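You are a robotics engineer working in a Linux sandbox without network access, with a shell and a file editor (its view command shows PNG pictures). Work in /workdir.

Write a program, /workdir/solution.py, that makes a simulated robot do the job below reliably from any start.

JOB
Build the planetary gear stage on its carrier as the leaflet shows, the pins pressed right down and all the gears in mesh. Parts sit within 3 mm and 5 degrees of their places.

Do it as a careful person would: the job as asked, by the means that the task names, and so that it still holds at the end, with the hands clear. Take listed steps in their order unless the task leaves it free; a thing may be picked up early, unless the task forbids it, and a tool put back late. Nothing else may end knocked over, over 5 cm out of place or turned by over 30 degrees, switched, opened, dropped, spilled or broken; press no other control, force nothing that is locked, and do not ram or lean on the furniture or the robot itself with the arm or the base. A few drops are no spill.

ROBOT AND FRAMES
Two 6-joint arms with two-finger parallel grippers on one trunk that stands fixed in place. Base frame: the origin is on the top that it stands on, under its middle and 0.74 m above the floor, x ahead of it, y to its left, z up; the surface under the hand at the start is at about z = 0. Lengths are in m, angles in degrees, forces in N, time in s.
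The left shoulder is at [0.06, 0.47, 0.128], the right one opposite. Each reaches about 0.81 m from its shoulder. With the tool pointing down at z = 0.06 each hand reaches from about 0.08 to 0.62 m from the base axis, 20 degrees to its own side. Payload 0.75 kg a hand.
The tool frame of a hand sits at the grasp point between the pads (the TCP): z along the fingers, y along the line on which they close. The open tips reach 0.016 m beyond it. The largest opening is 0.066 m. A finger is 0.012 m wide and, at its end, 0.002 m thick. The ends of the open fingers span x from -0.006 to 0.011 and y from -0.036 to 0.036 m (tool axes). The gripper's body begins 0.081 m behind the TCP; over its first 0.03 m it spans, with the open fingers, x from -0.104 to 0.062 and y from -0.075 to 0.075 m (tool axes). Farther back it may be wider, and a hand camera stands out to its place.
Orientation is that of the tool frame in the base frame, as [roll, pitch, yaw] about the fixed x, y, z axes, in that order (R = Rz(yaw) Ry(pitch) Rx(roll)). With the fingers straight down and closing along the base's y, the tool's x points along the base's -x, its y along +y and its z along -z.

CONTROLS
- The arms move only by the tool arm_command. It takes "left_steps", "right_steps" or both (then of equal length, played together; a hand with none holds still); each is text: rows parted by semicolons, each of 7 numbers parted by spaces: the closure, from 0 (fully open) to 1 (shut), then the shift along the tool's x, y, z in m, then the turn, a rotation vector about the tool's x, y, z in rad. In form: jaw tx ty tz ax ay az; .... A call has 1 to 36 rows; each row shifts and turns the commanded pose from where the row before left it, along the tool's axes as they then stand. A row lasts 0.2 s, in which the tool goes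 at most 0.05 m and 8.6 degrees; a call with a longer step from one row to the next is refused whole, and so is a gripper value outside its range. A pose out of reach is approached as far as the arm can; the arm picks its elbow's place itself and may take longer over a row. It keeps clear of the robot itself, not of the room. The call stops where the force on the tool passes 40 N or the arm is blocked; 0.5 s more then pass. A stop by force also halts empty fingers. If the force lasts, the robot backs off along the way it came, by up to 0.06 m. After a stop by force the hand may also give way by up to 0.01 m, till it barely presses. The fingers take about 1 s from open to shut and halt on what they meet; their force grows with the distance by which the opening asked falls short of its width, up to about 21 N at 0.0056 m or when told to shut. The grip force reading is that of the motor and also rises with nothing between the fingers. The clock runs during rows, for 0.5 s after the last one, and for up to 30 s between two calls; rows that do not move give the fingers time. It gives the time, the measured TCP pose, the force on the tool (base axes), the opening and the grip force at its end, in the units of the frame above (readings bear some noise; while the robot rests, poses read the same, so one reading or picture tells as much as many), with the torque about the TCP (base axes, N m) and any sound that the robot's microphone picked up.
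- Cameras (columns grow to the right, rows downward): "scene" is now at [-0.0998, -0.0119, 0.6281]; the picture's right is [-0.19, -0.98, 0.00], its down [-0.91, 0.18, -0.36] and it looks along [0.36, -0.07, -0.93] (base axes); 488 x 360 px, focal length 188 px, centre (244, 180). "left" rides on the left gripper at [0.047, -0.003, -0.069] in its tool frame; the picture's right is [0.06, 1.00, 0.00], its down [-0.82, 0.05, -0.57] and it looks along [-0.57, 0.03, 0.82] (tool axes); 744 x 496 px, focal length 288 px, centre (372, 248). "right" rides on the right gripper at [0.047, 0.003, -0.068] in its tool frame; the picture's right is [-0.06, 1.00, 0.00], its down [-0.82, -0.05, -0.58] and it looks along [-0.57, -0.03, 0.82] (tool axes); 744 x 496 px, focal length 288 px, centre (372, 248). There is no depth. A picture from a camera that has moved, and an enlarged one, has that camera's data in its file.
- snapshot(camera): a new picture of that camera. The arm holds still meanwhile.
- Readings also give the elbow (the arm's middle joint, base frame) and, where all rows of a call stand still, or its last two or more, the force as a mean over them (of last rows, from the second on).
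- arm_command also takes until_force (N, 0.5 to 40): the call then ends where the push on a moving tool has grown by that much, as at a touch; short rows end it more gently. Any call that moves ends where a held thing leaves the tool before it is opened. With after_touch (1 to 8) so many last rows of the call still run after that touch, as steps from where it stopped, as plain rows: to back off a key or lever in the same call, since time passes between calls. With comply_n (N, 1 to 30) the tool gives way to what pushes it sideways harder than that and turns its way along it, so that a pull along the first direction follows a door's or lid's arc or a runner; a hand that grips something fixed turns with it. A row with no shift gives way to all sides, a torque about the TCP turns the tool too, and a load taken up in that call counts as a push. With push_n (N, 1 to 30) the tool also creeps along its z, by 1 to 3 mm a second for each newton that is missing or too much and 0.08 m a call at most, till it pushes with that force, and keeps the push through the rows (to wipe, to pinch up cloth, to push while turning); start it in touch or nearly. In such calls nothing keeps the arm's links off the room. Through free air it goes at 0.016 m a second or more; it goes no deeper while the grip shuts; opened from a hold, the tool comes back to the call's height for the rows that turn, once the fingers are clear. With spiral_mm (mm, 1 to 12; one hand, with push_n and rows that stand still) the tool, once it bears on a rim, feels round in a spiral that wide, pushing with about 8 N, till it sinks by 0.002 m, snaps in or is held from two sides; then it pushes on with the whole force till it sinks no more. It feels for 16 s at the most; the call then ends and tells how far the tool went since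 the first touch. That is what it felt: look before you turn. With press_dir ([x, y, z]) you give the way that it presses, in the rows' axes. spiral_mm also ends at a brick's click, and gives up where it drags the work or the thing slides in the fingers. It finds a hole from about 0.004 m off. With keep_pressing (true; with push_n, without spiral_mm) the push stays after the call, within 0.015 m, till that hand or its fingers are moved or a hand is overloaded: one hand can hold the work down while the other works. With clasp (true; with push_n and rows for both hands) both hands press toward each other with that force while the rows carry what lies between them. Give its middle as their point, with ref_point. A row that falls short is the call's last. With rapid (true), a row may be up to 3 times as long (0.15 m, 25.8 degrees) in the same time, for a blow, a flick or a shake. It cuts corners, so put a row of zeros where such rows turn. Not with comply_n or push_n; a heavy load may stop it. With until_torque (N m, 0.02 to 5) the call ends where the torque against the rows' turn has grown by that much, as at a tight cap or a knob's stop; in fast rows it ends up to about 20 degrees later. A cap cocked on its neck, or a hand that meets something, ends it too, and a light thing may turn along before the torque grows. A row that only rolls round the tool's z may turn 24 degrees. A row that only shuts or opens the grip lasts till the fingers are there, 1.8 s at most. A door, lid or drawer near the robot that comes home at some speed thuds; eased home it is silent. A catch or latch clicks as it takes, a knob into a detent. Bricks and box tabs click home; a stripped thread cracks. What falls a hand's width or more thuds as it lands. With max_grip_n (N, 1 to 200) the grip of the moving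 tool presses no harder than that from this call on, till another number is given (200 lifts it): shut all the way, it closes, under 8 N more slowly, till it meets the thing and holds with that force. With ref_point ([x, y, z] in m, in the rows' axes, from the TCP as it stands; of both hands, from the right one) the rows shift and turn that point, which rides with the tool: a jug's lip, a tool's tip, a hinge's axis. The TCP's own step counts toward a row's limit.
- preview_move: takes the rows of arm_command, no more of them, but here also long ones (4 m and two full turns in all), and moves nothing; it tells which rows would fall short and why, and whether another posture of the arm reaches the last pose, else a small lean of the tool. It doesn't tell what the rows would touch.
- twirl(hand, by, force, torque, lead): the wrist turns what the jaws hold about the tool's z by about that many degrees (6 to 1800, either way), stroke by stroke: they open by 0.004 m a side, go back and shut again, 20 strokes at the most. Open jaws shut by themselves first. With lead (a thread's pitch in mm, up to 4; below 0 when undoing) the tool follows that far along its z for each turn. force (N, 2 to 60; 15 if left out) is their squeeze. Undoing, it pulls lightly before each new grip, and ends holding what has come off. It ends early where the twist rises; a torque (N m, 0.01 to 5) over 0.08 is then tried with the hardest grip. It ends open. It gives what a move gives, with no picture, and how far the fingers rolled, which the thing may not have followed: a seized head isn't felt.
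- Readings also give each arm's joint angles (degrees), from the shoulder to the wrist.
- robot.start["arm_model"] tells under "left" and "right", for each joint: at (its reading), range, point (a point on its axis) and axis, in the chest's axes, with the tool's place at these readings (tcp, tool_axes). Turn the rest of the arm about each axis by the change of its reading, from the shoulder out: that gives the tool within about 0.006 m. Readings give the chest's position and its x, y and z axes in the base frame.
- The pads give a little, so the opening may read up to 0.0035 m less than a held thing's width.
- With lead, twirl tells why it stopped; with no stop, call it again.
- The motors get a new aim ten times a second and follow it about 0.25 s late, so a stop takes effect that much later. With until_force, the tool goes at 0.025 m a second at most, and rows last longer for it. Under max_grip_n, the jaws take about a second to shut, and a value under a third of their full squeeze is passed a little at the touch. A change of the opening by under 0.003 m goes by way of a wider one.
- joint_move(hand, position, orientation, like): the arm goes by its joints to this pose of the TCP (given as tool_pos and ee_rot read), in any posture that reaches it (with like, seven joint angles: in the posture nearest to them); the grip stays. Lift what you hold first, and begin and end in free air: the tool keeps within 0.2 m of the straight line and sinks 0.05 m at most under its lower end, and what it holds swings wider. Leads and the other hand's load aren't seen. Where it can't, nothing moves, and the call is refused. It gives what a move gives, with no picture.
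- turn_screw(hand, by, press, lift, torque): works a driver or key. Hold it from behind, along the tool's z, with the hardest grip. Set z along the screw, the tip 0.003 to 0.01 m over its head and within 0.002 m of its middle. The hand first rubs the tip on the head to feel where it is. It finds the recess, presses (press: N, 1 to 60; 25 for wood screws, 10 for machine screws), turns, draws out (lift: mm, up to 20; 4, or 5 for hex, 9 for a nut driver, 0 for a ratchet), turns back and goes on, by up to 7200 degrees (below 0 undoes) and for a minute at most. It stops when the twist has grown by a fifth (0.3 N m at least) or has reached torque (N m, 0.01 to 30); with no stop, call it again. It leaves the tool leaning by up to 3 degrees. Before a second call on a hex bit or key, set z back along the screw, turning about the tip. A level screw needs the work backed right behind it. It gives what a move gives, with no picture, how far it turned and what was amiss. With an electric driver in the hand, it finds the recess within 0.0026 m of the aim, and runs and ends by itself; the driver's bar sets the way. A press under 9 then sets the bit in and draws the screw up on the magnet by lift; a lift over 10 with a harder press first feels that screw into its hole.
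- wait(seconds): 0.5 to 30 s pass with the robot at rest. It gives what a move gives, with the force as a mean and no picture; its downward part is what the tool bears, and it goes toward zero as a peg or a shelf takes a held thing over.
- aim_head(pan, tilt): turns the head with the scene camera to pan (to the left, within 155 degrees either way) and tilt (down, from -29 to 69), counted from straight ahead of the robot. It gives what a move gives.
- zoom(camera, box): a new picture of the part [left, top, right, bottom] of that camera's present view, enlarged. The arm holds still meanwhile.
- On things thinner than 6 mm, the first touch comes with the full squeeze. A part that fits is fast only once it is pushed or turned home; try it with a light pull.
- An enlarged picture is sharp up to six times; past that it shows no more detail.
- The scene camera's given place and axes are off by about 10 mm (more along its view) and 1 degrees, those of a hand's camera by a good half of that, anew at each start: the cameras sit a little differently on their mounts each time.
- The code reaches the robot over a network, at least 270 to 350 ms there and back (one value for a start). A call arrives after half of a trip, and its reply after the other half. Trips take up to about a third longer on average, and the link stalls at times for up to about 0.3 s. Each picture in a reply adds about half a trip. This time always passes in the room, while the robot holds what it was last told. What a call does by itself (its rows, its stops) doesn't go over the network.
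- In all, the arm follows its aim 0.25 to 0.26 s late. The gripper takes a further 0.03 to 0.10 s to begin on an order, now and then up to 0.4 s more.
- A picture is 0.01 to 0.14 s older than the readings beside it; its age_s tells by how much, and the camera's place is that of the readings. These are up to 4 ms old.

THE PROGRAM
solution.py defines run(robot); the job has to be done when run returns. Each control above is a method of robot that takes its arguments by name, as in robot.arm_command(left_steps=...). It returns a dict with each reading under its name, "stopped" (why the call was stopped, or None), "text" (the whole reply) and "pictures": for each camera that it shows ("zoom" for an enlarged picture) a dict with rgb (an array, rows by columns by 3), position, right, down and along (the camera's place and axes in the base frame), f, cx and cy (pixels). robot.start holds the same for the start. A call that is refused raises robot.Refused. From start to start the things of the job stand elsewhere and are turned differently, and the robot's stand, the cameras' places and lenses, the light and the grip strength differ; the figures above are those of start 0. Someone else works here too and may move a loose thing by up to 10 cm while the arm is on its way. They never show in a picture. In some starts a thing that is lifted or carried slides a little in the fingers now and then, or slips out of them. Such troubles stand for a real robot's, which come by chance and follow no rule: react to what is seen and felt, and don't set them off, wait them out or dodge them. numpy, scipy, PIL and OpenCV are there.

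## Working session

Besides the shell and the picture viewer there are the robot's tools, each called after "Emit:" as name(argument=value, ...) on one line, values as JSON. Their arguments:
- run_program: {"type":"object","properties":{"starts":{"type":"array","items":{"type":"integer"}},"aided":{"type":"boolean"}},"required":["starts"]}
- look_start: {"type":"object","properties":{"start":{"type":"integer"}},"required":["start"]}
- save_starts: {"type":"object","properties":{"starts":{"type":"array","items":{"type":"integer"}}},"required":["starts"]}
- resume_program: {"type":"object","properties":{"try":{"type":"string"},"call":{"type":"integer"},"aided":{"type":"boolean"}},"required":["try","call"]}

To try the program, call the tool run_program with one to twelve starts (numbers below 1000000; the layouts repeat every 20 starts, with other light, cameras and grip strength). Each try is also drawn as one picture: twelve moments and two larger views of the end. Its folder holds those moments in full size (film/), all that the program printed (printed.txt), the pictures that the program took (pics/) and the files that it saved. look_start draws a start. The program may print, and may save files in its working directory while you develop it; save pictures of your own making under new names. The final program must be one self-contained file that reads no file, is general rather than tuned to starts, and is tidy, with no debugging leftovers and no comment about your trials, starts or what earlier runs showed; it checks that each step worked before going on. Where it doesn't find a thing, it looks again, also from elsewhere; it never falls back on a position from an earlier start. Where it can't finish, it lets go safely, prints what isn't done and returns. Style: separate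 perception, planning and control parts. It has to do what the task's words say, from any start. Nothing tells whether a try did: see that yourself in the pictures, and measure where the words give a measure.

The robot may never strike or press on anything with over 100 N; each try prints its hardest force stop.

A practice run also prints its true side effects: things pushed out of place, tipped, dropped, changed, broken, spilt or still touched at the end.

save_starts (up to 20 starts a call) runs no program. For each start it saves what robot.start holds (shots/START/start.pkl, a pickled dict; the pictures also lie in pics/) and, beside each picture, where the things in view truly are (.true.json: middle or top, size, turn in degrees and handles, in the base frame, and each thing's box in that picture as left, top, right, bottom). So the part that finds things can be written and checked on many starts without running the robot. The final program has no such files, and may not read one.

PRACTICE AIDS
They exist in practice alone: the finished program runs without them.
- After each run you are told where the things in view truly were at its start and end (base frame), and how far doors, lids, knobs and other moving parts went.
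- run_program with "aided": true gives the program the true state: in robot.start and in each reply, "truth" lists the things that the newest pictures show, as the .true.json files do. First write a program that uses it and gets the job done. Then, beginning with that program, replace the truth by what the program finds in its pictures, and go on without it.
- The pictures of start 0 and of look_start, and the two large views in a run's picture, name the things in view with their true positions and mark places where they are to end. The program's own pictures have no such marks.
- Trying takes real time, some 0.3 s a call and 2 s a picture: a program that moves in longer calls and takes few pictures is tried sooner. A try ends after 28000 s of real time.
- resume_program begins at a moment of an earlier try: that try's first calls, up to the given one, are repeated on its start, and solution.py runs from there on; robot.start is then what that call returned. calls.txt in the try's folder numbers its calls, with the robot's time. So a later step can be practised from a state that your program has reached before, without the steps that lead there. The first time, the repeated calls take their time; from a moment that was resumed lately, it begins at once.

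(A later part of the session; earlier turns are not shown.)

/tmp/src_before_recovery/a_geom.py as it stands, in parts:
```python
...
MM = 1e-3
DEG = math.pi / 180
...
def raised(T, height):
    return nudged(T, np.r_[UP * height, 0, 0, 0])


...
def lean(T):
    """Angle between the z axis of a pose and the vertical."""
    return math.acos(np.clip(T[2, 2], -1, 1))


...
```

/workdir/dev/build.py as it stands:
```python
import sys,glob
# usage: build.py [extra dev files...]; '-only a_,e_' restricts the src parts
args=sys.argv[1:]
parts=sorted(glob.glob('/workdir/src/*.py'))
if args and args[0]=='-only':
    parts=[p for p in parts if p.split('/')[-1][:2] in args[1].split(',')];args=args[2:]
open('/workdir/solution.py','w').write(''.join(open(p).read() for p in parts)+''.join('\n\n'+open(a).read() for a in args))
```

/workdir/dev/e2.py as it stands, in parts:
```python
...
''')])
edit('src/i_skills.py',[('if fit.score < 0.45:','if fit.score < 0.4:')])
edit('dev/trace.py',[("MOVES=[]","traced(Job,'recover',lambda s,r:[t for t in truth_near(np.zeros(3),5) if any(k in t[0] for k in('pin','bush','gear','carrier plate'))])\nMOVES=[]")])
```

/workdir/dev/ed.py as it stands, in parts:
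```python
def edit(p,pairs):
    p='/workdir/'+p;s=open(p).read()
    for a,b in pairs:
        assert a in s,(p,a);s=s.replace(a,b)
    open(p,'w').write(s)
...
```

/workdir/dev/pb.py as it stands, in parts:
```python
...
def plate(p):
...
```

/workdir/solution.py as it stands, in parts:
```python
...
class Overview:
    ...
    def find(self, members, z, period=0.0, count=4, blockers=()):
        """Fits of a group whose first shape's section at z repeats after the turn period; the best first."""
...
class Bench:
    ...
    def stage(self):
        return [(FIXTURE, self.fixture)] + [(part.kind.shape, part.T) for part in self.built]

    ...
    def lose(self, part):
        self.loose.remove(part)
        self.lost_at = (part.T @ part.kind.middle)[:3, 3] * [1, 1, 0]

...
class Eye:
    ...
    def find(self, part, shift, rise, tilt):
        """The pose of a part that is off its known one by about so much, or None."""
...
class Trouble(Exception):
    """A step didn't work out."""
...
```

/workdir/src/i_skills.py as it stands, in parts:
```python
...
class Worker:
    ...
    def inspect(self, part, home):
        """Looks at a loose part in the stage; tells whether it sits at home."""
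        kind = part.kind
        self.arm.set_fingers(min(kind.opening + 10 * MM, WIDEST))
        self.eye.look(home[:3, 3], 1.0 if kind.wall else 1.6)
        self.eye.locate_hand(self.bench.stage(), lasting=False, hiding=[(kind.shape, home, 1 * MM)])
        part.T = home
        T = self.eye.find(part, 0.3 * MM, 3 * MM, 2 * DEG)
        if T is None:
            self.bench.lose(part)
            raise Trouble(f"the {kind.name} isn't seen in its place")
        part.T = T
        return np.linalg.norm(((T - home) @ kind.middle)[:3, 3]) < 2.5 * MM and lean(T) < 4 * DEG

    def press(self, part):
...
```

```bash
cd /workdir; cat src/j_main.py; cat dev/ed.py dev/trace.py dev/x1.py dev/x3.py dev/x4.py
```

```text
class Job:
    """Shares the steps out to the arms, and decides what to do when one goes wrong."""

    def __init__(self, robot):
        self.robot, self.bench = robot, Bench()
        self.planner = Planner(self.bench)
        self.workers = [Worker(robot, name, self.bench, self.planner) for name in ("left", "right")]
        self.arms = [worker.arm for worker in self.workers]
        self.gazes = itertools.cycle([(0, 69), (14, 69), (-14, 69), (0, 58)])

    def survey(self):
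        """Looks the bench over in enlarged pictures of the head camera, each time from another side."""
        for worker in self.workers:
            worker.park()
        pan, tilt = next(self.gazes)
        self.robot.aim_head(pan=pan, tilt=tilt)
        whole = View(self.robot.snapshot(camera="scene")["pictures"]["scene"])
        corners = [(x, y, 0) for x in BENCH_AREA[:, 0] for y in BENCH_AREA[:, 1]]
        corners = whole.pixels(carry(inverse(whole.reported), corners))
        low, high = np.maximum(corners.min(0), 2), np.minimum(corners.max(0), whole.size - 2)
        xs, ys = (np.linspace(a, b, count).astype(int).tolist() for a, b, count in zip(low, high, (4, 3)))
        boxes = [[left - 2, top - 2, right + 2, bottom + 2]
                 for left, right in zip(xs, xs[1:]) for top, bottom in zip(ys, ys[1:])]
        overview = Overview(View(stitch([self.robot.zoom(camera="scene", box=box)["pictures"]["zoom"] for box in boxes])))
        self.bench.survey(overview)
        return overview

    def take_turn(self, worker):
        """Makes room for an arm, and has it calibrated before its first step."""
        for other in self.workers:
            if other is not worker:
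                other.park()
        if not worker.calibrated:
            worker.calibrate()
        return worker

    def nearest(self, point):
        return self.take_turn(min(self.workers, key=lambda worker: np.linalg.norm(worker.arm.linkage.shoulder - point)))

    def search(self, kind):
        """Looks for a missing part: where the bench shows something strange, where it was lost, and in the stage."""
        bench, best = self.bench, Fit(None)
        spots = [(spot, False) for spot in self.survey().strange_spots(bench.things())[:4]]
        for spot, wide in spots + [(bench.lost_at, True), (bench.fixture[:3, 3], True)]:
            if spot is not None and bench.lacks(kind) and best.score < CONVINCING:
                try:
                    fit = self.nearest(spot).look_for(kind, spot, wide)
                    fit.score += 0 if wide else CONVINCING
                    best = fit if fit.score > best.score else best
                except Trouble as trouble:
                    print(f"Looking elsewhere: {trouble}.")
        if best.T is not None:
            bench.loose.append(Part(kind, best.T, "astray"))

    def pick(self, parts, places, tilts):
        """Has the arm that suits best pick up one of the parts; gives its worker, or None if none can."""
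        arm, part, grasp = self.planner.choose_grasp(self.arms, parts, places, tilts)
        if arm is None:
            return None
        worker = self.workers[self.arms.index(arm)]
        if not worker.calibrated:
            self.take_turn(worker)
            return self.pick(parts, places, tilts)
        self.take_turn(worker).pick(part, grasp)
        return worker

    def rearrange(self, part):
        """Moves a part that can't be taken straight to the stage onto a free place: upright, or else lying handily."""
        kind, near, toppled = part.kind, part.T[:3, 3], lean(part.T) > 50 * DEG
        if kind is PIN and toppled:
            part.T = self.planner.handier_end_up(self.arms, part)
        places = self.planner.free_places(kind, near)
        worker = self.pick([part], places, STEEP_TILTS if toppled else TILTS)
        if worker is None and kind.lying:
            places = self.planner.lying_places(self.arms, kind, near)
            worker = self.pick([part], places, SIDE_TILTS)
        if worker is None:
            self.bench.lose(part)
            raise Trouble(f"neither arm can take hold of the {kind.name}")
        worker.set_down(places)

    def fetch(self, kind, home):
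        """Has a part of this kind picked up, a stray one first; gives the worker that holds it."""
        for _ in range(3):
            parts = [part for part in self.bench.loose if part.kind is kind]
            parts = [part for part in parts if part.rest in ("stage", "astray")] or parts
            if not parts:
                raise Trouble(f"no loose {kind.name} is found")
            worker = self.pick(parts, [home], TILTS) if lean(parts[0].T) < 50 * DEG else None
            if worker is not None:
                return worker
            self.rearrange(parts[0])
        raise Trouble(f"neither arm can take the {kind.name} to its place")

    def is_home(self, kind, home):
        """Looks again, from elsewhere, at a loose part that may be at home already; tells whether it is."""
        for part in self.bench.loose:
            if part.kind is kind and np.linalg.norm((part.T - home)[:3, 3]) < 6 * MM:
                worker, top = self.nearest(home[:3, 3]), carry(home, UP * kind.height)
                worker.travel(self.planner.viewpoint(worker.arm, top, 0.05, 40 * DEG))
                return worker.finish(part, home)
        return False

    def install(self, kind, home):
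        worker = next((worker for worker in self.workers if worker.holds()), None)
        if worker is None:
            if self.bench.lacks(kind):
                self.search(kind)
            if self.is_home(kind, home):
                return
            worker = self.fetch(kind, home)
        if not worker.finish(worker.place(home), home):
            raise Trouble(f"the {kind.name} doesn't sit in its place")

    def recover(self, put_down):
        """After trouble: a part that has fallen is looked for; one that is still held may be put down."""
        for worker in self.workers:
            if worker.arm.part is not None:
                worker.arm.set_fingers(0)
                if not worker.holds():
                    self.bench.lose(worker.release(worker.arm.part.kind.opening))
                elif put_down:
                    worker.set_down()

    def step(self, kind, home):
        for attempt in range(10):
            try:
                self.recover(put_down=attempt % 3 == 2)
                return self.install(kind, home)
            except Trouble as trouble:
                print(f"Trying again: {trouble}.")
        raise Trouble(f"the {kind.name} couldn't be fitted")

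    def build(self):
        for _ in range(4):
            if self.bench.fixture is None or self.bench.rack is None:
                self.survey()
        if self.bench.fixture is None or self.bench.rack is None:
            raise Trouble("the fixture or the rack isn't found")
        for kind, spot in LEAFLET:
            self.step(kind, self.bench.fixture @ pose(spot + UP * kind.seat))

    def clear_away(self):
        """Puts down what is still held, and takes both hands away from the work."""
        for worker in self.workers:
            try:
                if worker.holds():
                    worker.set_down()
                worker.park()
            except (Trouble, self.robot.Refused) as trouble:
                print(f"The {worker.arm.name} arm isn't parked: {trouble}.")


def run(robot):
    job = Job(robot)
    try:
        job.build()
    except (Trouble, robot.Refused) as trouble:
        print(f"Giving up: {trouble}.")
    finally:
        job.clear_away()
    left = [kind.name for kind, _ in LEAFLET[len(job.bench.built):]]
    print("Not fitted: " + ", ".join(left) + "." if left else "The gear stage is built.")
def edit(p,pairs):
    p='/workdir/'+p;s=open(p).read()
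    for a,b in pairs:
        assert a in s,(p,a);s=s.replace(a,b)
    open(p,'w').write(s)
def swap(p,start,end,new):
    p='/workdir/'+p;s=open(p).read();a=s.index(start);b=s.index(end,a) if end else len(s)
    open(p,'w').write(s[:a]+new+s[b:])
import pickle,time,traceback,functools
LOG=[];FITS=[];CALLS=[];STATE={'clock':0,'pic':0,'truth':None}
np.set_printoptions(precision=2,suppress=True,linewidth=220)
def log(*a):
    LOG.append('%6.1f c%d p%d '%(STATE['clock'],len(CALLS),STATE['pic'])+' '.join(str(x) for x in a))
def mmdeg(d): return np.r_[d[:3]*1e3,d[3:]/DEG]
SHAPES={id(k.shape):k.name for k in(PIN,BUSH,PLANET,RING,SUN,PLATE)};SHAPES.update({id(FIXTURE):'fixture',id(RACK):'rack',id(STAND):'stand'})
class Spy:
    def __init__(s,r): s.r=r;s.start=r.start;s.Refused=r.Refused
    def __getattr__(s,n):
        def f(**k):
            cut=False
            if n=='arm_command' and STATE.get('drop') is not None:
                key=next(iter(k));rows=k[key].split(';')
                if STATE['drop']<len(rows)-1:
                    d=STATE['drop'];op=STATE['open'];rows=rows[:d]+[op+' '+r.split(None,1)[1] for r in rows[d:d+3]];k={key:';'.join(rows)};cut=True;STATE['drop']=None
                else: STATE['drop']=max(STATE['drop']-len(rows),0)
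            rep=getattr(s.r,n)(**k)
            if cut: rep=dict(rep,stopped='practice drop: the held thing left the tool');rep[key[:-5]+'gripper_width']=0.0
            STATE['clock']=rep.get('clock',STATE['clock'])
            if rep.get('pictures'): STATE['pic']+=1
            if rep.get('truth'): STATE['truth']=rep['truth']
            CALLS.append((n,k,{a:b for a,b in rep.items() if a!='pictures'}))
            if rep.get('stopped'): log('STOPPED',rep['stopped'])
            for w in('heard','left the tool','short'):
                if w in rep.get('text',''): log('TEXT',[l[:160] for l in rep['text'].split('\n') if w in l][:2]);break
            return rep
        return f
_fit=fit_shapes
def _pack(s): return SHAPES.get(id(s)) or dict(s.__dict__)
_View=View.__init__
VIEWS=[]
def _vi(self,p):
    _View(self,p);self.n=len(VIEWS);VIEWS.append({k:(cv2.imencode('.png',np.ascontiguousarray(self.rgb))[1] if k=='rgb' else p[k]) for k in('rgb','position','right','down','along','f','cx','cy')})
View.__init__=_vi
_reduced=View.reduced
def _red(self,f):
    r=_reduced(self,f);VIEWS.pop();r.n=self.n;r.small=f;return r
View.reduced=_red
SHAPES.update({id(k.lying):'lying '+k.name for k in(PIN,BUSH,SUN)})
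def fit_shapes(sights,members,guess,covariance,blockers=(),**k):
    f=_fit(sights,members,guess,covariance,blockers,**k);views=[sights[0][0]];camera=sights[0][1]
    if len(sights)==1 and (views[0].size[0]<1100 or _pack(members[0][0])=='stand'):
        FITS.append(dict(view=views[0].n,small=getattr(views[0],'small',None),camera=camera,members=[(_pack(s),T) for s,T in members],guess=guess,cov=covariance,blockers=[(_pack(s),T,m) for s,T,m in blockers],k=k,T=f.T,score=f.score,count=f.count))
        n=_pack(members[0][0])
        log('  fit#%d v%d'%(len(FITS)-1,views[0].n),n if isinstance(n,str) else 'fingers','%.2f n%d'%(f.score,f.count),mmdeg(difference(f.T,guess)))
    return f
def traced(cls,name,after=None,before=None):
    old=getattr(cls,name)
    def f(self,*a,**k):
        if before: log(name,before(self,*a,**k))
        try: r=old(self,*a,**k)
        except Trouble as t: log(name,'TROUBLE',t);raise
        if after: log(name,'->',after(self,r,*a,**k))
        return r
    setattr(cls,name,f)
def _poise(s,r,T,point,height,*a,**k):
    e,turn,sl=s.miss(T,point);return r,mmdeg(e),'h %.1f'%(-turn*sl[2,1]*1e3),k
traced(Arm,'poise',_poise)
traced(Arm,'set_fingers',lambda s,r,w,**k:'%.1f -> %.1f'%(w*1e3,s.width*1e3))
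traced(Arm,'lower',lambda s,r,T,*a:(r,mmdeg(difference(s.hand,T)),s.force))
traced(Arm,'dip',lambda s,r,T,*a:(r,mmdeg(difference(s.hand,T)),s.force))
traced(Worker,'inspect',lambda s,r,p,home:(r,mmdeg(difference(p.T,home))))
traced(Worker,'press',lambda s,r,p:s.arm.heard)
traced(Job,'install',None,lambda s,k,h:(k.name,h[:3,3]*1e3))
traced(Bench,'survey',lambda s,r,o:[(p.kind.name,(p.T[:2,3]*1e3).round().tolist()) for p in s.loose])
traced(Arm,'wriggle',lambda s,r,T,*a:(r,mmdeg(difference(s.hand,T)),s.force))
traced(Worker,'travel',lambda s,r,g,*a:(s.arm.name,mmdeg(difference(s.arm.hand,g)),'q',(s.arm.q/DEG).round(0)))
traced(Worker,'calibrate',lambda s,r:(s.arm.calibration.values[:8]/DEG,s.arm.calibration.values[8:14]*1e3,s.arm.calibration.values[14:]/DEG))
traced(Worker,'pick',lambda s,r,*a:mmdeg(difference(s.arm.grip,inverse(a[1]))),lambda s,p,G:(s.arm.name,p.kind.name,p.T[:3,3]*1e3,'tilt %.0f'%(180-lean(G)/DEG)))
traced(Worker,'_sight_grip',lambda s,r,*a,**k:('foot',(s.arm.hand@s.arm.grip)[:3,3]*1e3,'lean %.1f'%(lean(s.arm.hand@s.arm.grip)/DEG)))
traced(Eye,'turn_to_mesh',lambda s,r:'%.1f'%(r/DEG))
traced(Eye,'tooth_phase',lambda s,r,k,T:'%s %.0f %.2f'%(k.name,np.angle(r)/DEG,abs(r)))
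def _look_for(s,r,kind,spot,wide):
    SEEKS.append(dict(kind=kind.name,spot=spot,wide=wide,view=s.eye.view.n,T=r.T,score=r.score,truth=STATE['truth'],cams=LOOKS[-2:],bench=(s.bench.fixture,s.bench.rack,s.bench.card.__dict__,[(p.kind.name,p.T,p.rest) for p in s.bench.loose],[(p.kind.name,p.T,p.rest) for p in s.bench.built])))
    if r.T is None: return 'nothing',truth_near(spot,0.08)
    m=(r.T@kind.middle)[:3,3];return '%.2f'%r.score,m*1e3,'lean %.0f'%(lean(r.T)/DEG),truth_near(m,0.025)
SEEKS=[];LOOKS=[]
_look=Eye.look
def _lk(s,*a,**k): _look(s,*a,**k);LOOKS.append((s.view.n,s.arm.camera))
Eye.look=_lk
traced(Worker,'look_for',_look_for,lambda s,k,p,w:(k.name,p*1e3,w))
traced(Worker,'set_down',lambda s,r,*a:(s.bench.loose[-1].T[:3,3]*1e3,lean(s.bench.loose[-1].T)/DEG),lambda s,*a:s.arm.part.kind.name)
traced(Worker,'release',lambda s,r,w:(r.T[:3,3]*1e3,'lean %.1f'%(lean(r.T)/DEG)))
traced(Overview,'strange_spots',lambda s,r,t:np.array(r).reshape(-1,3)[:,:2].round(3).tolist())
traced(Job,'step',lambda s,r,k,home:('TRUTH',home[:3,3]*1e3,[t for t in truth_near(home[:3,3],0.015) if k.name in t[0].replace('planet pin','pin')]),lambda s,k,h:save_state(s,len(s.bench.built)))
_print=print
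def print(*a): log('PRINT',*a);_print(*a)
def arm_drop(arm,rows): STATE['drop']=rows;STATE['open']='%.3f'%max(0,1-(arm.part.kind.width+0.014)/WIDEST)
MOVES=[]
_follow=Arm.follow
def _fo(s,path,push=None):
    q0,l0=s.q.copy(),s.lead.copy();r=_follow(s,path,push)
    MOVES.append(dict(arm=s.name,q0=q0,lead0=l0,path=np.array(path),push=push,q1=s.q.copy(),lead1=s.lead.copy(),call=len(CALLS),load=s.part and s.part.kind.name,ok=r));return r
Arm.follow=_fo
def truth_near(p,r=0.03):
    T=STATE['truth'] or []
    if isinstance(T,dict): T=T.get('things',[])
    return [(t['name'],t['centre'],t.get('tilt'),t.get('foot_top_z')) for t in T if np.linalg.norm(np.array(t['centre'][:2])-p[:2])<r]
def dump():
    open('log.txt','w').write('\n'.join(LOG)+'\n')
    pickle.dump(dict(seeks=SEEKS,fits=FITS,views=VIEWS,calls=CALLS,moves=MOVES),open('trace.pkl','wb'))

KINDS={k.name:k for k in(PIN,BUSH,PLANET,RING,SUN,PLATE)}
def save_state(job,n):
    b=job.bench;P=lambda p:p and (p.kind.name,p.T,p.rest)
    st=dict(n=n,call=len(CALLS),fixture=b.fixture,rack=b.rack,card=b.card.__dict__,loose=[P(p) for p in b.loose],built=[P(p) for p in b.built],workers=[])
    for w in job.workers:
        a=w.arm;fv=a.first_view
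        st['workers'].append(dict(parked=w.parked,arm={k:getattr(a,k) for k in('q','width','force','lead','closure','mount','reported_mount','grip')},part=P(a.part),cal={k:v for k,v in a.calibration.__dict__.items() if k!='linkage'}))
    st['start']={k:v for k,v in job.robot.start.items() if k!='truth'};st['start']['pictures']={k:dict(v) for k,v in st['start']['pictures'].items()}
    pickle.dump(st,open('ckpt%s.pkl'%n,'wb'));log('CKPT',n,'call',len(CALLS))
def load_state(robot,path):
    st=pickle.load(open(path,'rb'));spy=Spy(robot);spy.start=st['start'];job=Job(spy);b=job.bench
    P=lambda p:p and Part(KINDS[p[0]],p[1],p[2])
    b.fixture,b.rack,b.loose,b.built=st['fixture'],st['rack'],[P(p) for p in st['loose']],[P(p) for p in st['built']];b.card.__dict__.update(st['card'])
    for w,s in zip(job.workers,st['workers']):
        w.parked=s['parked'];w.arm.__dict__.update(s['arm']);w.arm.part=P(s['part']);w.arm.calibration.__dict__.update(s['cal'])
    return job,st['n']
_run=run
def run(robot):
    t0=time.time()
    try: _run(Spy(robot))
    except Exception: log(traceback.format_exc());_print(LOG[-1][-250:])
    dump();_print('real %.0f'%(time.time()-t0))
# whole job with practice drops; DROPS[start x] = {step: share of the route}
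_run=run
_place=Worker.place
DROPPED=set()
def _pl(s,home):
    n=len(s.bench.built)
    if n in STATE['plan'] and n not in DROPPED:
        DROPPED.add(n);arm=s.arm;goal=raised(s.planner.choose_place(arm,[home]),arm.part.kind.hover);route=s.planner.route(arm,goal,10*MM)
        arm_drop(arm,int(STATE['plan'][n]*len(route)));log('PRACTICE DROP',arm.part.kind.name,STATE['plan'][n])
    return _place(s,home)
Worker.place=_pl
def run(robot):
    t0=time.time();rng=np.random.default_rng(int(abs(robot.start['left_tool_pos'][0])*1e4)+SEED)
    STATE['plan']={int(n):round(rng.uniform(0.15,0.9),2) for n in (rng.integers(0,3),rng.integers(3,6),rng.integers(6,9),9,10,11) if rng.random()<0.75}
    _print(STATE['plan'])
    try: _run(Spy(robot))
    except Exception: log(traceback.format_exc());_print(LOG[-1][-250:])
    dump();_print('real %.0f'%(time.time()-t0))
SEED=0
_feed=Worker._feed;_wr=Arm.wriggle
def _fd(s,seated):
    if len(s.bench.built)==STATE.get('press'):
        STATE['press']=None;STATE['nopush']=True;arm=s.arm;g=arm.part.kind.gates[0];arm.dip(raised(seated,g-6*MM),arm.grip[:3,3]);return s._work_down(seated,g-3*MM)
    STATE['nopush']=False
    return _feed(s,seated)
Worker._feed=_fd
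Arm.wriggle=lambda s,T,p,force,*a: True if STATE.get('nopush') and force>4 else _wr(s,T,p,force,*a)
def run(robot):
    t0=time.time();rng=np.random.default_rng(int(abs(robot.start['left_tool_pos'][0])*1e4)+1)
    STATE['plan']={int(n):round(rng.uniform(0.15,0.9),2) for n in (rng.integers(1,3),3,rng.integers(4,6))};STATE['press']=0
    _print(STATE['plan'])
    _step=Job.step
    Job.step=lambda s,k,h: _step(s,k,h) if k in (PIN,BUSH) else None
    try: _run(Spy(robot))
    except Exception: log(traceback.format_exc());_print(LOG[-1][-250:])
    dump();_print('real %.0f'%(time.time()-t0))
```

```bash
cd /workdir/dev; cat > /tmp/e.py <<'EOF'
from ed import *
s=open('/workdir/src/a_geom.py').read()
head='''"""Builds the planetary gear stage on its carrier: pins, bushes, planets, ring, sun and top plate.

Perception fits edge models of the things to the cameras' pictures: the head camera finds them on the
bench, and the hands' cameras measure each part, its seat in the fingers and its place in the stage.
Planning chooses arm, grasp and route, clear of everything that is known. Control calibrates each arm
on the fixture, poises a part over its guides, feels it down and checks by sight that it sits.
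A part that has gone missing is looked for, stood up if it has toppled, and fitted anew.
"""

'''
if not s.startswith('"""'): open('/workdir/src/a_geom.py','w').write(head+s)
edit('src/i_skills.py',[('''        part.T = home
        T = self.eye.find(part, 0.3 * MM, 3 * MM, 2 * DEG)
        if T is None:
            self.bench.lose(part)
            raise Trouble(f"the {kind.name} isn't seen in its place")
        part.T = T
        return np.linalg.norm(((T - home) @ kind.middle)[:3, 3]) < 2.5 * MM and lean(T) < 4 * DEG
''','''        for height in (0, 7 * MM):
            part.T = raised(home, height)
            T = self.eye.find(part, 0.3 * MM, 3 * MM, 2 * DEG)
            if T is not None:
                part.T = T
                return not height and np.linalg.norm(((T - home) @ kind.middle)[:3, 3]) < 2.5 * MM and lean(T) < 4 * DEG
        part.T = home
        self.bench.lose(part)
        raise Trouble(f"the {kind.name} isn't seen in its place")
''')])
EOF
PYTHONPATH=. python3 /tmp/e.py; cd /workdir; python3 dev/build.py dev/trace.py dev/x1.py; python3 -c "import ast;ast.parse(open('solution.py').read())"; awk 'length>120' src/*.py | wc -l; ls runs; df -h /workdir | tail -1
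```

```text
21
002_start1
003_start1
004_start1
005_start1
005_start21
005_start41
006_start1
007_start1
008_start100
008_start101
008_start102
008_start103
008_start104
008_start105
008_start106
008_start107
008_start108
008_start109
009_start110
009_start111
009_start112
009_start113
009_start114
009_start115
009_start116
009_start117
009_start118
009_start119
010_start1
011_start1
011_start2
012_start1
012_start16
012_start3
012_start4
013_start16
013_start3
013_start5
013_start6
015_start120
015_start121
015_start122
015_start124
015_start127
015_start128
015_start129
015_start130
015_start131
015_start132
015_start3
015_start5
016_start140
016_start145
016_start156
017_start103
017_start116
018_start100
018_start101
018_start102
018_start104
018_start105
018_start107
019_start101
019_start102
019_start105
019_start107
019_start108
019_start116
/dev/vda        252G  6.1G   76G   8% /
```

```bash
cd /workdir; sed -i 's/return not height and np.linalg/return np.linalg/' src/i_skills.py; python3 dev/build.py dev/trace.py dev/x1.py; awk 'length>120 {print FILENAME": "FNR": "length}' src/*.py
```

```text
src/c_parts.py: 237: 122
src/d_scene.py: 65: 123
src/d_scene.py: 79: 121
src/d_scene.py: 115: 125
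src/e_sight.py: 50: 123
src/e_sight.py: 72: 123
src/e_sight.py: 88: 122
src/e_sight.py: 142: 122
src/e_sight.py: 186: 121
src/f_plan.py: 9: 121
src/f_plan.py: 92: 125
src/g_linkage.py: 42: 123
src/h_arm.py: 61: 123
src/h_arm.py: 93: 125
src/h_arm.py: 157: 124
src/h_arm.py: 161: 131
src/h_arm.py: 187: 124
src/i_skills.py: 49: 122
src/i_skills.py: 190: 127
src/i_skills.py: 201: 125
src/j_main.py: 26: 122
```

Emit:
run_program(starts=[109,110,111,112,113,114], aided=true)

```text
start 109: the program ran to its end; ended at 748 s after 308 calls; force stops 0; side effects: none; picture: runs/020_start109/film.png
truly, at the start (base frame, m): flanged bronze bush middle [0.08, 0.224, 0.008], turned -81.0 degrees; planet gear middle [0.229, -0.064, 0.007], turned -97.0 degrees; flanged bronze bush middle [0.018, 0.3, 0.008], turned -105.0 degrees; planet gear middle [0.059, -0.105, 0.007], turned -66.0 degrees; flanged bronze bush middle [-0.041, 0.259, 0.008], turned -121.0 degrees; planet gear middle [0.099, -0.308, 0.007], turned -95.0 degrees; sun gear shaft middle [0.215, -0.289, 0.036], turned -90.0 degrees; carrier plate middle [0.247, 0.436, 0.01], turned -42.0 degrees; ring gear middle [0.195, 0.241, 0.007], turned -107.0 degrees; gear stage leaflet middle [0.456, 0.087, 0.133], turned -92.0 degrees; paint brush middle [0.515, -0.41, 0.008], turned -76.0 degrees
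truly, at the end (base frame, m): planet gear middle [0.134, 0.021, 0.035], turned -70.0 degrees; planet gear middle [0.133, 0.078, 0.035], turned -11.0 degrees; flanged bronze bush middle [0.133, 0.079, 0.034], turned -87.0 degrees; planet gear middle [0.183, 0.049, 0.035], turned -81.0 degrees; sun gear shaft middle [0.15, 0.05, 0.046], turned -66.0 degrees; carrier plate middle [0.158, 0.05, 0.053], turned -90.0 degrees; ring gear middle [0.15, 0.051, 0.035], turned -76.0 degrees; planet pin middle [0.133, 0.021, 0.034], turned -76.0 degrees; planet pin middle [0.133, 0.079, 0.034], turned -135.0 degrees; planet pin middle [0.183, 0.05, 0.034], turned -75.0 degrees; steel parts dish middle [0.495, 0.53, 0.021], turned -90.0 degrees; paint brush middle [0.515, -0.41, 0.008], turned -76.0 degrees
The gear stage is built.
real 1086

start 110: the program ran to its end; ended at 785 s after 360 calls; force stops 0; side effects: none; picture: runs/020_start110/film.png
truly, at the start (base frame, m): flanged bronze bush middle [0.012, 0.096, 0.008], turned -105.0 degrees; planet gear middle [-0.007, -0.158, 0.007], turned -82.0 degrees; flanged bronze bush middle [0.032, 0.229, 0.008], turned -93.0 degrees; planet gear middle [0.123, -0.169, 0.007], turned -47.0 degrees; flanged bronze bush middle [0.02, 0.325, 0.008], turned -79.0 degrees; planet gear middle [0.052, -0.214, 0.007], turned -90.0 degrees; sun gear shaft middle [0.215, -0.339, 0.036], turned -90.0 degrees; carrier plate middle [0.24, 0.309, 0.01], turned -31.0 degrees; ring gear middle [0.173, 0.172, 0.007], turned -97.0 degrees; planet pin middle [0.215, -0.201, 0.024], turned -90.0 degrees; planet pin middle [0.215, -0.243, 0.024], turned -90.0 degrees; planet pin middle [0.215, -0.285, 0.024],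 turned -90.0 degrees; steel parts dish middle [0.495, 0.48, 0.021], turned -90.0 degrees; gear stage leaflet middle [0.434, -0.102, 0.133], turned -88.0 degrees; paint brush middle [0.515, -0.46, 0.008], turned -76.0 degrees
truly, at the end (base frame, m): planet gear middle [0.134, 0.028, 0.035], turned -86.0 degrees; planet gear middle [0.183, 0.0, 0.035], turned -43.0 degrees; planet gear middle [0.133, -0.029, 0.035], turned -87.0 degrees; sun gear shaft middle [0.15, 0.0, 0.046], turned -54.0 degrees; carrier plate middle [0.158, 0.0, 0.053], turned -90.0 degrees; ring gear middle [0.15, 0.001, 0.035], turned -76.0 degrees; planet pin middle [0.133, -0.029, 0.035], turned -67.0 degrees; planet pin middle [0.133, 0.029, 0.034], turned -60.0 degrees; planet pin middle [0.183, 0.0, 0.034], turned -68.0 degrees; steel parts dish middle [0.495, 0.48, 0.021], turned -90.0 degrees; paint brush middle [0.515, -0.46, 0.008], turned -76.0 degrees; gear stage leaflet middle [0.434, -0.102, 0.133], turned -88.0 degrees
Trying again: the planet isn't where it was.
The gear stage is built.
real 1060

start 111: the program ran to its end; ended at 711 s after 314 calls; force stops 0; side effects: none; picture: runs/020_start111/film.png
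truly, at the start (base frame, m): flanged bronze bush middle [0.024, 0.218, 0.008], turned -86.0 degrees; planet gear middle [0.033, -0.086, 0.007], turned -70.0 degrees; flanged bronze bush middle [0.076, 0.179, 0.008], turned -121.0 degrees; planet gear middle [0.125, -0.192, 0.007], turned -96.0 degrees; flanged bronze bush middle [0.07, 0.296, 0.008], turned -72.0 degrees; planet gear middle [0.127, -0.316, 0.007], turned -75.0 degrees; sun gear shaft middle [0.215, -0.289, 0.036], turned -90.0 degrees; carrier plate middle [0.24, 0.394, 0.01], turned -83.0 degrees; ring gear middle [0.234, 0.21, 0.007], turned -70.0 degrees; planet pin middle [0.215, -0.151, 0.024], turned -90.0 degrees; planet pin middle [0.215, -0.193, 0.024], turned -90.0 degrees; planet pin middle [0.215, -0.235, 0.024], turned -90.0 degrees; gear stage leaflet middle [0.431, 0.149, 0.133], turned -91.0 degrees; paint brush middle [0.515, -0.41, 0.008], turned -76.0 degrees
truly, at the end (base frame, m): flanged bronze bush middle [0.133, 0.079, 0.034], turned -74.0 degrees; planet gear middle [0.133, 0.022, 0.035], turned 49.0 degrees; planet gear middle [0.133, 0.078, 0.035], turned -149.0 degrees; planet gear middle [0.183, 0.05, 0.035], turned -68.0 degrees; sun gear shaft middle [0.15, 0.05, 0.046], turned -49.0 degrees; carrier plate middle [0.158, 0.05, 0.053], turned -90.0 degrees; ring gear middle [0.149, 0.051, 0.035], turned -70.0 degrees; planet pin middle [0.133, 0.021, 0.035], turned -72.0 degrees; planet pin middle [0.133, 0.079, 0.034], turned -81.0 degrees; planet pin middle [0.183, 0.05, 0.034], turned -68.0 degrees; steel parts dish middle [0.495, 0.53, 0.021], turned -90.0 degrees; paint brush middle [0.515, -0.41, 0.008], turned -76.0 degrees; gear stage leaflet middle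 [0.431, 0.149, 0.133], turned -91.0 degrees
The gear stage is built.
real 936

start 112: the program ran to its end; ended at 715 s after 326 calls; force stops 0; side effects: none; picture: runs/020_start112/film.png
truly, at the start (base frame, m): flanged bronze bush middle [0.117, 0.08, 0.008], turned -104.0 degrees; planet gear middle [-0.019, -0.151, 0.007], turned -71.0 degrees; flanged bronze bush middle [0.108, 0.226, 0.008], turned -64.0 degrees; planet gear middle [0.115, -0.283, 0.007], turned -109.0 degrees; flanged bronze bush middle [0.073, 0.292, 0.008], turned -93.0 degrees; planet gear middle [-0.007, -0.28, 0.007], turned -99.0 degrees; sun gear shaft middle [0.215, -0.389, 0.036], turned -90.0 degrees; carrier plate middle [0.191, 0.33, 0.01], turned -33.0 degrees; ring gear middle [0.221, 0.146, 0.007], turned -84.0 degrees; steel parts dish middle [0.495, 0.43, 0.021], turned -90.0 degrees; paint brush middle [0.515, -0.51, 0.008], turned -76.0 degrees
truly, at the end (base frame, m): planet gear middle [0.133, -0.078, 0.035], turned -87.0 degrees; planet gear middle [0.183, -0.05, 0.035], turned -104.0 degrees; planet gear middle [0.133, -0.021, 0.035], turned -124.0 degrees; sun gear shaft middle [0.15, -0.05, 0.046], turned -55.0 degrees; carrier plate middle [0.158, -0.05, 0.053], turned -90.0 degrees; ring gear middle [0.149, -0.049, 0.035], turned -48.0 degrees; planet pin middle [0.133, -0.079, 0.034], turned -63.0 degrees; planet pin middle [0.133, -0.021, 0.034], turned -52.0 degrees; planet pin middle [0.183, -0.05, 0.034], turned -52.0 degrees; steel parts dish middle [0.495, 0.43, 0.021], turned -90.0 degrees; paint brush middle [0.515, -0.51, 0.008], turned -76.0 degrees
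The gear stage is built.
real 981

start 113: the program ran to its end; ended at 809 s after 370 calls; force stops 0; side effects: none; picture: runs/020_start113/film.png
truly, at the start (base frame, m): flanged bronze bush middle [0.002, 0.192, 0.008], turned -76.0 degrees; planet gear middle [0.164, -0.1, 0.007], turned -112.0 degrees; flanged bronze bush middle [0.05, 0.193, 0.008], turned -118.0 degrees; planet gear middle [0.083, -0.158, 0.007], turned -58.0 degrees; flanged bronze bush middle [-0.046, 0.273, 0.008], turned -96.0 degrees; planet gear middle [0.094, -0.279, 0.007], turned -88.0 degrees; sun gear shaft middle [0.215, -0.289, 0.036], turned -90.0 degrees; carrier plate middle [0.279, 0.417, 0.01], turned -54.0 degrees; ring gear middle [0.232, 0.21, 0.007], turned -107.0 degrees; planet pin middle [0.215, -0.151, 0.024], turned -90.0 degrees; planet pin middle [0.215, -0.193, 0.024], turned -90.0 degrees; planet pin middle [0.215, -0.235, 0.024], turned -90.0 degrees; gear stage leaflet middle [0.461, 0.119, 0.133], turned -98.0 degrees; paint brush middle [0.515, -0.41, 0.008], turned -76.0 degrees
truly, at the end (base frame, m): planet gear middle [0.133, 0.022, 0.035], turned -97.0 degrees; planet gear middle [0.133, 0.078, 0.035], turned -55.0 degrees; planet gear middle [0.183, 0.05, 0.035], turned -94.0 degrees; sun gear shaft middle [0.15, 0.05, 0.046], turned -65.0 degrees; carrier plate middle [0.158, 0.05, 0.053], turned -90.0 degrees; ring gear middle [0.149, 0.051, 0.035], turned -79.0 degrees; planet pin middle [0.133, 0.021, 0.034], turned -67.0 degrees; planet pin middle [0.133, 0.078, 0.034], turned -50.0 degrees; planet pin middle [0.183, 0.05, 0.034], turned -75.0 degrees; steel parts dish middle [0.495, 0.53, 0.021], turned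 -90.0 degrees; paint brush middle [0.515, -0.41, 0.008], turned -76.0 degrees; gear stage leaflet middle [0.461, 0.119, 0.133], turned -98.0 degrees
Trying again: the ring isn't where it was.
The gear stage is built.
real 1105

start 114: the program ran to its end; ended at 789 s after 352 calls; force stops 0; side effects: none; picture: runs/020_start114/film.png
truly, at the start (base frame, m): flanged bronze bush middle [0.041, 0.09, 0.008], turned -66.0 degrees; planet gear middle [0.143, -0.181, 0.007], turned -58.0 degrees; flanged bronze bush middle [0.062, 0.177, 0.008], turned -83.0 degrees; planet gear middle [0.074, -0.284, 0.007], turned -98.0 degrees; flanged bronze bush middle [-0.027, 0.12, 0.008], turned -66.0 degrees; planet gear middle [0.006, -0.304, 0.007], turned -72.0 degrees; sun gear shaft middle [0.215, -0.389, 0.036], turned -90.0 degrees; carrier plate middle [0.191, 0.342, 0.01], turned -70.0 degrees; ring gear middle [0.197, 0.131, 0.007], turned -104.0 degrees; planet pin middle [0.215, -0.251, 0.024], turned -90.0 degrees; planet pin middle [0.215, -0.293, 0.024], turned -90.0 degrees; planet pin middle [0.215, -0.335, 0.024], turned -90.0 degrees; gear stage leaflet middle [0.44, 0.022, 0.133], turned -81.0 degrees; paint brush middle [0.515, -0.51, 0.008], turned -76.0 degrees
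truly, at the end (base frame, m): planet gear middle [0.133, -0.079, 0.035], turned -66.0 degrees; planet gear middle [0.183, -0.05, 0.035], turned -105.0 degrees; planet gear middle [0.133, -0.021, 0.035], turned -87.0 degrees; sun gear shaft middle [0.15, -0.05, 0.046], turned -29.0 degrees; carrier plate middle [0.158, -0.051, 0.053], turned -90.0 degrees; ring gear middle [0.15, -0.05, 0.035], turned -55.0 degrees; planet pin middle [0.133, -0.079, 0.034], turned -68.0 degrees; planet pin middle [0.133, -0.022, 0.035], turned -60.0 degrees; planet pin middle [0.183, -0.05, 0.034], turned -52.0 degrees; steel parts dish middle [0.495, 0.43, 0.021], turned -90.0 degrees; paint brush middle [0.515, -0.51, 0.008], turned -76.0 degrees
The gear stage is built.
real 1080
```

```bash
cd /workdir; cat dev/ev.sh dev/lg.sh; for r in runs/020_*; do echo == $r; grep -E "step -> |PRINT|press ->|TEXT" $r/log.txt | cut -c1-220; done | head -120
```

```text
#!/bin/bash
# ev.sh run from_call to_call [extra pattern]
awk -v a=$2 -v b=$3 '{c=substr($2,2)+0; if(c>=a&&c<=b) print}' /workdir/runs/$1/log.txt | grep -E "PRACTICE|STOPPED|TROUBLE|look_for ->|pick '|pick ->|set_down|strange|inspect|press|TEXT${4:+|$4}" | grep -v -E "install TROUBLE|step TROUBLE" | sed 's/array//g; s/  */ /g; s/[()]//g; s/flanged bronze //g; s/planet pin/pin/g; s/^ *[0-9.]* //' | cut -c1-${W:-170}
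#!/bin/bash
# lg.sh run pattern before after
grep -m${5:-1} -B$3 -A$4 -E "$2" /workdir/runs/$1/log.txt | sed 's/array//g; s/  */ /g; s/[()]//g' | cut -c1-${W:-150}
== runs/020_start109
  79.2 c33 p14 TEXT ['heard: snap']
  86.8 c38 p15 step -> ('TRUTH', array([182.59,  50.77,  14.  ]), [('planet pin', [0.183, 0.05, 0.034], 1, [0.014, 0.054])])
 137.8 c58 p19 TEXT ['heard: snap']
 145.7 c63 p20 step -> ('TRUTH', array([133.08,  79.34,  14.  ]), [('planet pin', [0.133, 0.079, 0.034], 1, [0.014, 0.054])])
 182.4 c79 p24 TEXT ['heard: snap']
 189.7 c84 p25 step -> ('TRUTH', array([133.09,  22.18,  14.  ]), [('planet pin', [0.133, 0.021, 0.034], 0, [0.014, 0.054])])
 264.6 c113 p33 step -> ('TRUTH', array([182.59,  50.77,  26.  ]), [('flanged bronze bush', [0.183, 0.05, 0.034], 0, [0.026, 0.043])])
 306.6 c132 p38 step -> ('TRUTH', array([133.08,  79.34,  26.  ]), [('flanged bronze bush', [0.133, 0.079, 0.034], 0, [0.026, 0.043])])
 354.1 c153 p43 step -> ('TRUTH', array([133.09,  22.18,  26.  ]), [('flanged bronze bush', [0.134, 0.021, 0.034], 0, [0.026, 0.043])])
 422.5 c177 p48 step -> ('TRUTH', array([182.59,  50.77,  28.  ]), [('planet gear', [0.184, 0.05, 0.035], 0, [0.028, 0.042])])
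 476.7 c199 p53 step -> ('TRUTH', array([133.08,  79.34,  28.  ]), [('planet gear', [0.133, 0.079, 0.035], 0, [0.028, 0.042])])
 536.1 c229 p59 step -> ('TRUTH', array([133.09,  22.18,  28.  ]), [('planet gear', [0.133, 0.021, 0.035], 0, [0.028, 0.042])])
 591.0 c251 p64 step -> ('TRUTH', array([149.59,  50.76,  28.  ]), [('ring gear', [0.149, 0.051, 0.035], 0, [0.028, 0.042])])
 657.0 c276 p69 step -> ('TRUTH', array([149.59,  50.76,  16.  ]), [('sun gear shaft', [0.15, 0.051, 0.047], 1, [0.016, 0.077])])
 736.4 c306 p75 step -> ('TRUTH', array([149.59,  50.76,  42.5 ]), [('carrier plate', [0.158, 0.05, 0.053], 0, [0.043, 0.063])])
 747.5 c308 p75 PRINT The gear stage is built.
== runs/020_start110
  79.6 c39 p16 TEXT ['heard: snap']
  86.1 c44 p17 step -> ('TRUTH', array([182.6 ,  -0.13,  14.  ]), [('planet pin', [0.183, 0.0, 0.034], 1, [0.014, 0.054])])
 141.6 c71 p23 TEXT ['heard: snap']
 148.1 c76 p24 step -> ('TRUTH', array([133.09,  28.42,  14.  ]), [('planet pin', [0.133, 0.029, 0.034], 1, [0.014, 0.054])])
 196.2 c102 p31 TEXT ['heard: snap']
 202.8 c107 p32 step -> ('TRUTH', array([133.12, -28.74,  14.  ]), [('planet pin', [0.133, -0.029, 0.035], 2, [0.015, 0.055])])
 278.0 c138 p40 step -> ('TRUTH', array([182.6 ,  -0.13,  26.  ]), [('flanged bronze bush', [0.183, 0.0, 0.034], 0, [0.026, 0.043])])
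 326.6 c160 p45 step -> ('TRUTH', array([133.09,  28.42,  26.  ]), [('flanged bronze bush', [0.133, 0.029, 0.034], 0, [0.026, 0.043])])
 370.0 c179 p50 step -> ('TRUTH', array([133.12, -28.74,  26.  ]), [('flanged bronze bush', [0.134, -0.028, 0.034], 0, [0.026, 0.043])])
 391.1 c184 p51 PRINT Trying again: the planet isn't where it was.
 474.6 c224 p64 step -> ('TRUTH', array([182.6 ,  -0.13,  28.  ]), [('planet gear', [0.183, -0.001, 0.035], 0, [0.028, 0.042])])
 536.0 c252 p70 step -> ('TRUTH', array([133.09,  28.42,  28.  ]), [('planet gear', [0.134, 0.028, 0.035], 0, [0.028, 0.042])])
 588.5 c279 p76 step -> ('TRUTH', array([133.12, -28.74,  28.  ]), [('planet gear', [0.134, -0.029, 0.035], 0, [0.028, 0.042])])
 644.3 c303 p82 step -> ('TRUTH', array([149.6 ,  -0.15,  28.  ]), [('ring gear', [0.15, 0.001, 0.035], 0, [0.028, 0.042])])
 709.7 c332 p89 step -> ('TRUTH', array([149.6 ,  -0.15,  16.  ]), [('sun gear shaft', [0.15, 0.0, 0.046], 0, [0.016, 0.076])])
 774.0 c358 p94 step -> ('TRUTH', array([149.6 ,  -0.15,  42.5 ]), [('carrier plate', [0.158, 0.0, 0.053], 0, [0.043, 0.063])])
 785.2 c360 p94 PRINT The gear stage is built.
== runs/020_start111
  89.0 c39 p15 TEXT ['heard: snap']
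  95.3 c44 p16 step -> ('TRUTH', array([182.64,  49.76,  14.  ]), [('planet pin', [0.183, 0.05, 0.034], 0, [0.014, 0.054])])
 139.2 c61 p20 TEXT ['heard: snap']
 145.8 c66 p21 step -> ('TRUTH', array([133.12,  78.31,  14.  ]), [('planet pin', [0.133, 0.079, 0.034], 1, [0.014, 0.054])])
 187.7 c87 p27 TEXT ['heard: snap']
 194.2 c92 p28 step -> ('TRUTH', array([133.16,  21.15,  14.  ]), [('planet pin', [0.133, 0.022, 0.035], 2, [0.014, 0.055])])
 272.1 c124 p36 step -> ('TRUTH', array([182.64,  49.76,  26.  ]), [('flanged bronze bush', [0.183, 0.05, 0.034], 0, [0.026, 0.043])])
 311.8 c144 p41 step -> ('TRUTH', array([133.12,  78.31,  26.  ]), [('flanged bronze bush', [0.133, 0.079, 0.034], 0, [0.026, 0.043])])
 354.2 c166 p46 step -> ('TRUTH', array([133.16,  21.15,  26.  ]), [('flanged bronze bush', [0.133, 0.022, 0.034], 0, [0.026, 0.043])])
 418.0 c192 p51 step -> ('TRUTH', array([182.64,  49.76,  28.  ]), [('planet gear', [0.183, 0.05, 0.035], 0, [0.028, 0.042])])
 473.5 c215 p56 step -> ('TRUTH', array([133.12,  78.31,  28.  ]), [('planet gear', [0.134, 0.078, 0.035], 0, [0.028, 0.042])])
 525.2 c236 p61 step -> ('TRUTH', array([133.16,  21.15,  28.  ]), [('planet gear', [0.134, 0.021, 0.035], 0, [0.028, 0.042])])
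 581.8 c263 p66 step -> ('TRUTH', array([149.64,  49.74,  28.  ]), [('ring gear', [0.149, 0.051, 0.035], 0, [0.028, 0.042])])
 643.7 c290 p71 step -> ('TRUTH', array([149.64,  49.74,  16.  ]), [('sun gear shaft', [0.15, 0.05, 0.046], 0, [0.016, 0.076])])
 700.6 c312 p76 step -> ('TRUTH', array([149.64,  49.74,  42.5 ]), [('carrier plate', [0.158, 0.05, 0.053], 0, [0.043, 0.063])])
 711.1 c314 p76 PRINT The gear stage is built.
== runs/020_start112
  67.8 c34 p15 TEXT ['heard: snap']
  74.2 c39 p16 step -> ('TRUTH', array([182.86, -48.2 ,  14.  ]), [('planet pin', [0.183, -0.05, 0.035], 0, [0.015, 0.055])])
 108.7 c55 p20 TEXT ['heard: snap']
 115.3 c60 p21 step -> ('TRUTH', array([133.42, -19.52,  14.  ]), [('planet pin', [0.133, -0.022, 0.034], 2, [0.014, 0.054])])
 152.0 c77 p25 TEXT ['heard: snap']
 158.5 c82 p26 step -> ('TRUTH', array([133.31, -76.68,  14.  ]), [('planet pin', [0.133, -0.079, 0.034], 1, [0.014, 0.054])])
 237.1 c112 p34 step -> ('TRUTH', array([182.86, -48.2 ,  26.  ]), [('flanged bronze bush', [0.183, -0.05, 0.034], 0, [0.026, 0.043])])
 282.8 c132 p39 step -> ('TRUTH', array([133.42, -19.52,  26.  ]), [('flanged bronze bush', [0.133, -0.021, 0.034], 0, [0.026, 0.043])])
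 326.6 c154 p44 step -> ('TRUTH', array([133.31, -76.68,  26.  ]), [('flanged bronze bush', [0.133, -0.078, 0.034], 0, [0.026, 0.043])])
 382.4 c176 p49 step -> ('TRUTH', array([182.86, -48.2 ,  28.  ]), [('planet gear', [0.183, -0.05, 0.035], 0, [0.028, 0.042])])
 451.2 c212 p57 step -> ('TRUTH', array([133.42, -19.52,  28.  ]), [('planet gear', [0.133, -0.022, 0.035], 0, [0.028, 0.042])])
 502.9 c237 p63 step -> ('TRUTH', array([133.31, -76.68,  28.  ]), [('planet gear', [0.133, -0.079, 0.035], 0, [0.028, 0.042])])
 575.3 c271 p69 press -> 
 576.9 c273 p70 step -> ('TRUTH', array([149.86, -48.13,  28.  ]), [('ring gear', [0.149, -0.049, 0.035], 0, [0.028, 0.042])])
 639.1 c300 p76 step -> ('TRUTH', array([149.86, -48.13,  16.  ]), [('sun gear shaft', [0.15, -0.05, 0.046], 0, [0.016, 0.076])])
 702.8 c324 p81 step -> ('TRUTH', array([149.86, -48.13,  42.5 ]), [('carrier plate', [0.158, -0.05, 0.053], 0, [0.043, 0.063])])
 714.9 c326 p81 PRINT The gear stage is built.
== runs/020_start113
  84.4 c35 p14 TEXT ['heard: snap']
  90.9 c40 p15 step -> ('TRUTH', array([182.9 ,  49.01,  14.  ]), [('planet pin', [0.183, 0.05, 0.034], 0, [0.014, 0.054])])
 164.1 c77 p22 TEXT ['heard: snap']
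 170.8 c82 p23 step -> ('TRUTH', array([133.36,  77.51,  14.  ]), [('planet pin', [0.133, 0.079, 0.034], 1, [0.014, 0.054])])
 213.5 c101 p27 TEXT ['heard: snap']
 220.2 c106 p28 step -> ('TRUTH', array([133.44,  20.35,  14.  ]), [('planet pin', [0.133, 0.021, 0.034], 0, [0.014, 0.054])])
 296.7 c137 p36 step -> ('TRUTH', array([182.9 ,  49.01,  26.  ]), [('flanged bronze bush', [0.183, 0.05, 0.034], 0, [0.026, 0.043])])
 338.5 c159 p41 step -> ('TRUTH', array([133.36,  77.51,  26.  ]), [('flanged bronze bush', [0.133, 0.078, 0.034], 0, [0.026, 0.043])])
 401.0 c192 p48 step -> ('TRUTH', array([133.44,  20.35,  26.  ]), [('flanged bronze bush', [0.134, 0.021, 0.034], 0, [0.026, 0.043])])
 466.9 c218 p54 step -> ('TRUTH', array([182.9 ,  49.01,  28.  ]), [('planet gear', [0.183, 0.05, 0.035], 0, [0.028, 0.042])])
 519.8 c243 p59 step -> ('TRUTH', array([133.36,  77.51,  28.  ]), [('planet gear', [0.134, 0.078, 0.035], 0, [0.028, 0.042])])
 571.1 c267 p65 step -> ('TRUTH', array([133.44,  20.35,  28.  ]), [('planet gear', [0.134, 0.021, 0.035], 0, [0.028, 0.042])])
 589.0 c272 p66 PRINT Trying again: the ring isn't where it was.
 656.7 c309 p79 step -> ('TRUTH', array([149.9 ,  48.96,  28.  ]), [('ring gear', [0.149, 0.051, 0.035], 0, [0.028, 0.042])])
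 723.2 c339 p85 step -> ('TRUTH', array([149.9 ,  48.96,  16.  ]), [('sun gear shaft', [0.15, 0.05, 0.046], 0, [0.016, 0.076])])
 797.8 c368 p91 step -> ('TRUTH', array([149.9 ,  48.96,  42.5 ]), [('carrier plate', [0.158, 0.05, 0.053], 0, [0.043, 0.063])])
 809.1 c370 p91 PRINT The gear stage is built.
== runs/020_start114
  88.2 c41 p16 TEXT ['heard: snap']
  94.9 c46 p17 step -> ('TRUTH', array([182.71, -48.45,  14.  ]), [('planet pin', [0.183, -0.05, 0.034], 0, [0.014, 0.054])])
 138.5 c67 p23 TEXT ['heard: snap']
 144.9 c72 p24 step -> ('TRUTH', array([133.28, -19.76,  14.  ]), [('planet pin', [0.133, -0.021, 0.035], 0, [0.015, 0.055])])
 195.1 c100 p31 TEXT ['heard: snap']
 201.6 c105 p32 step -> ('TRUTH', array([133.15, -76.92,  14.  ]), [('planet pin', [0.133, -0.079, 0.034], 1, [0.014, 0.054])])
 279.0 c133 p40 step -> ('TRUTH', array([182.71, -48.45,  26.  ]), [('flanged bronze bush', [0.183, -0.05, 0.034], 0, [0.026, 0.043])])
 328.9 c153 p45 step -> ('TRUTH', array([133.28, -19.76,  26.  ]), [('flanged bronze bush', [0.134, -0.022, 0.034], 0, [0.026, 0.043])])
 385.7 c179 p51 step -> ('TRUTH', array([133.15, -76.92,  26.  ]), [('flanged bronze bush', [0.133, -0.078, 0.034], 0, [0.026, 0.043])])
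 459.6 c209 p58 step -> ('TRUTH', array([182.71, -48.45,  28.  ]), [('planet gear', [0.183, -0.05, 0.035], 0, [0.028, 0.042])])
 519.4 c237 p65 step -> ('TRUTH', array([133.28, -19.76,  28.  ]), [('planet gear', [0.134, -0.022, 0.035], 0, [0.028, 0.042])])
 568.2 c261 p71 step -> ('TRUTH', array([133.15, -76.92,  28.  ]), [('planet gear', [0.133, -0.079, 0.035], 0, [0.028, 0.042])])
 623.4 c286 p76 step -> ('TRUTH', array([149.71, -48.38,  28.  ]), [('ring gear', [0.15, -0.05, 0.035], 0, [0.028, 0.042])])
 685.5 c312 p82 step -> ('TRUTH', array([149.71, -48.38,  16.  ]), [('sun gear shaft', [0.15, -0.05, 0.046], 0, [0.016, 0.076])])
 776.8 c350 p90 step -> ('TRUTH', array([149.71, -48.38,  42.5 ]), [('carrier plate', [0.158, -0.051, 0.053], 0, [0.043, 0.063])])
 789.0 c352 p90 PRINT The gear stage is built.
```

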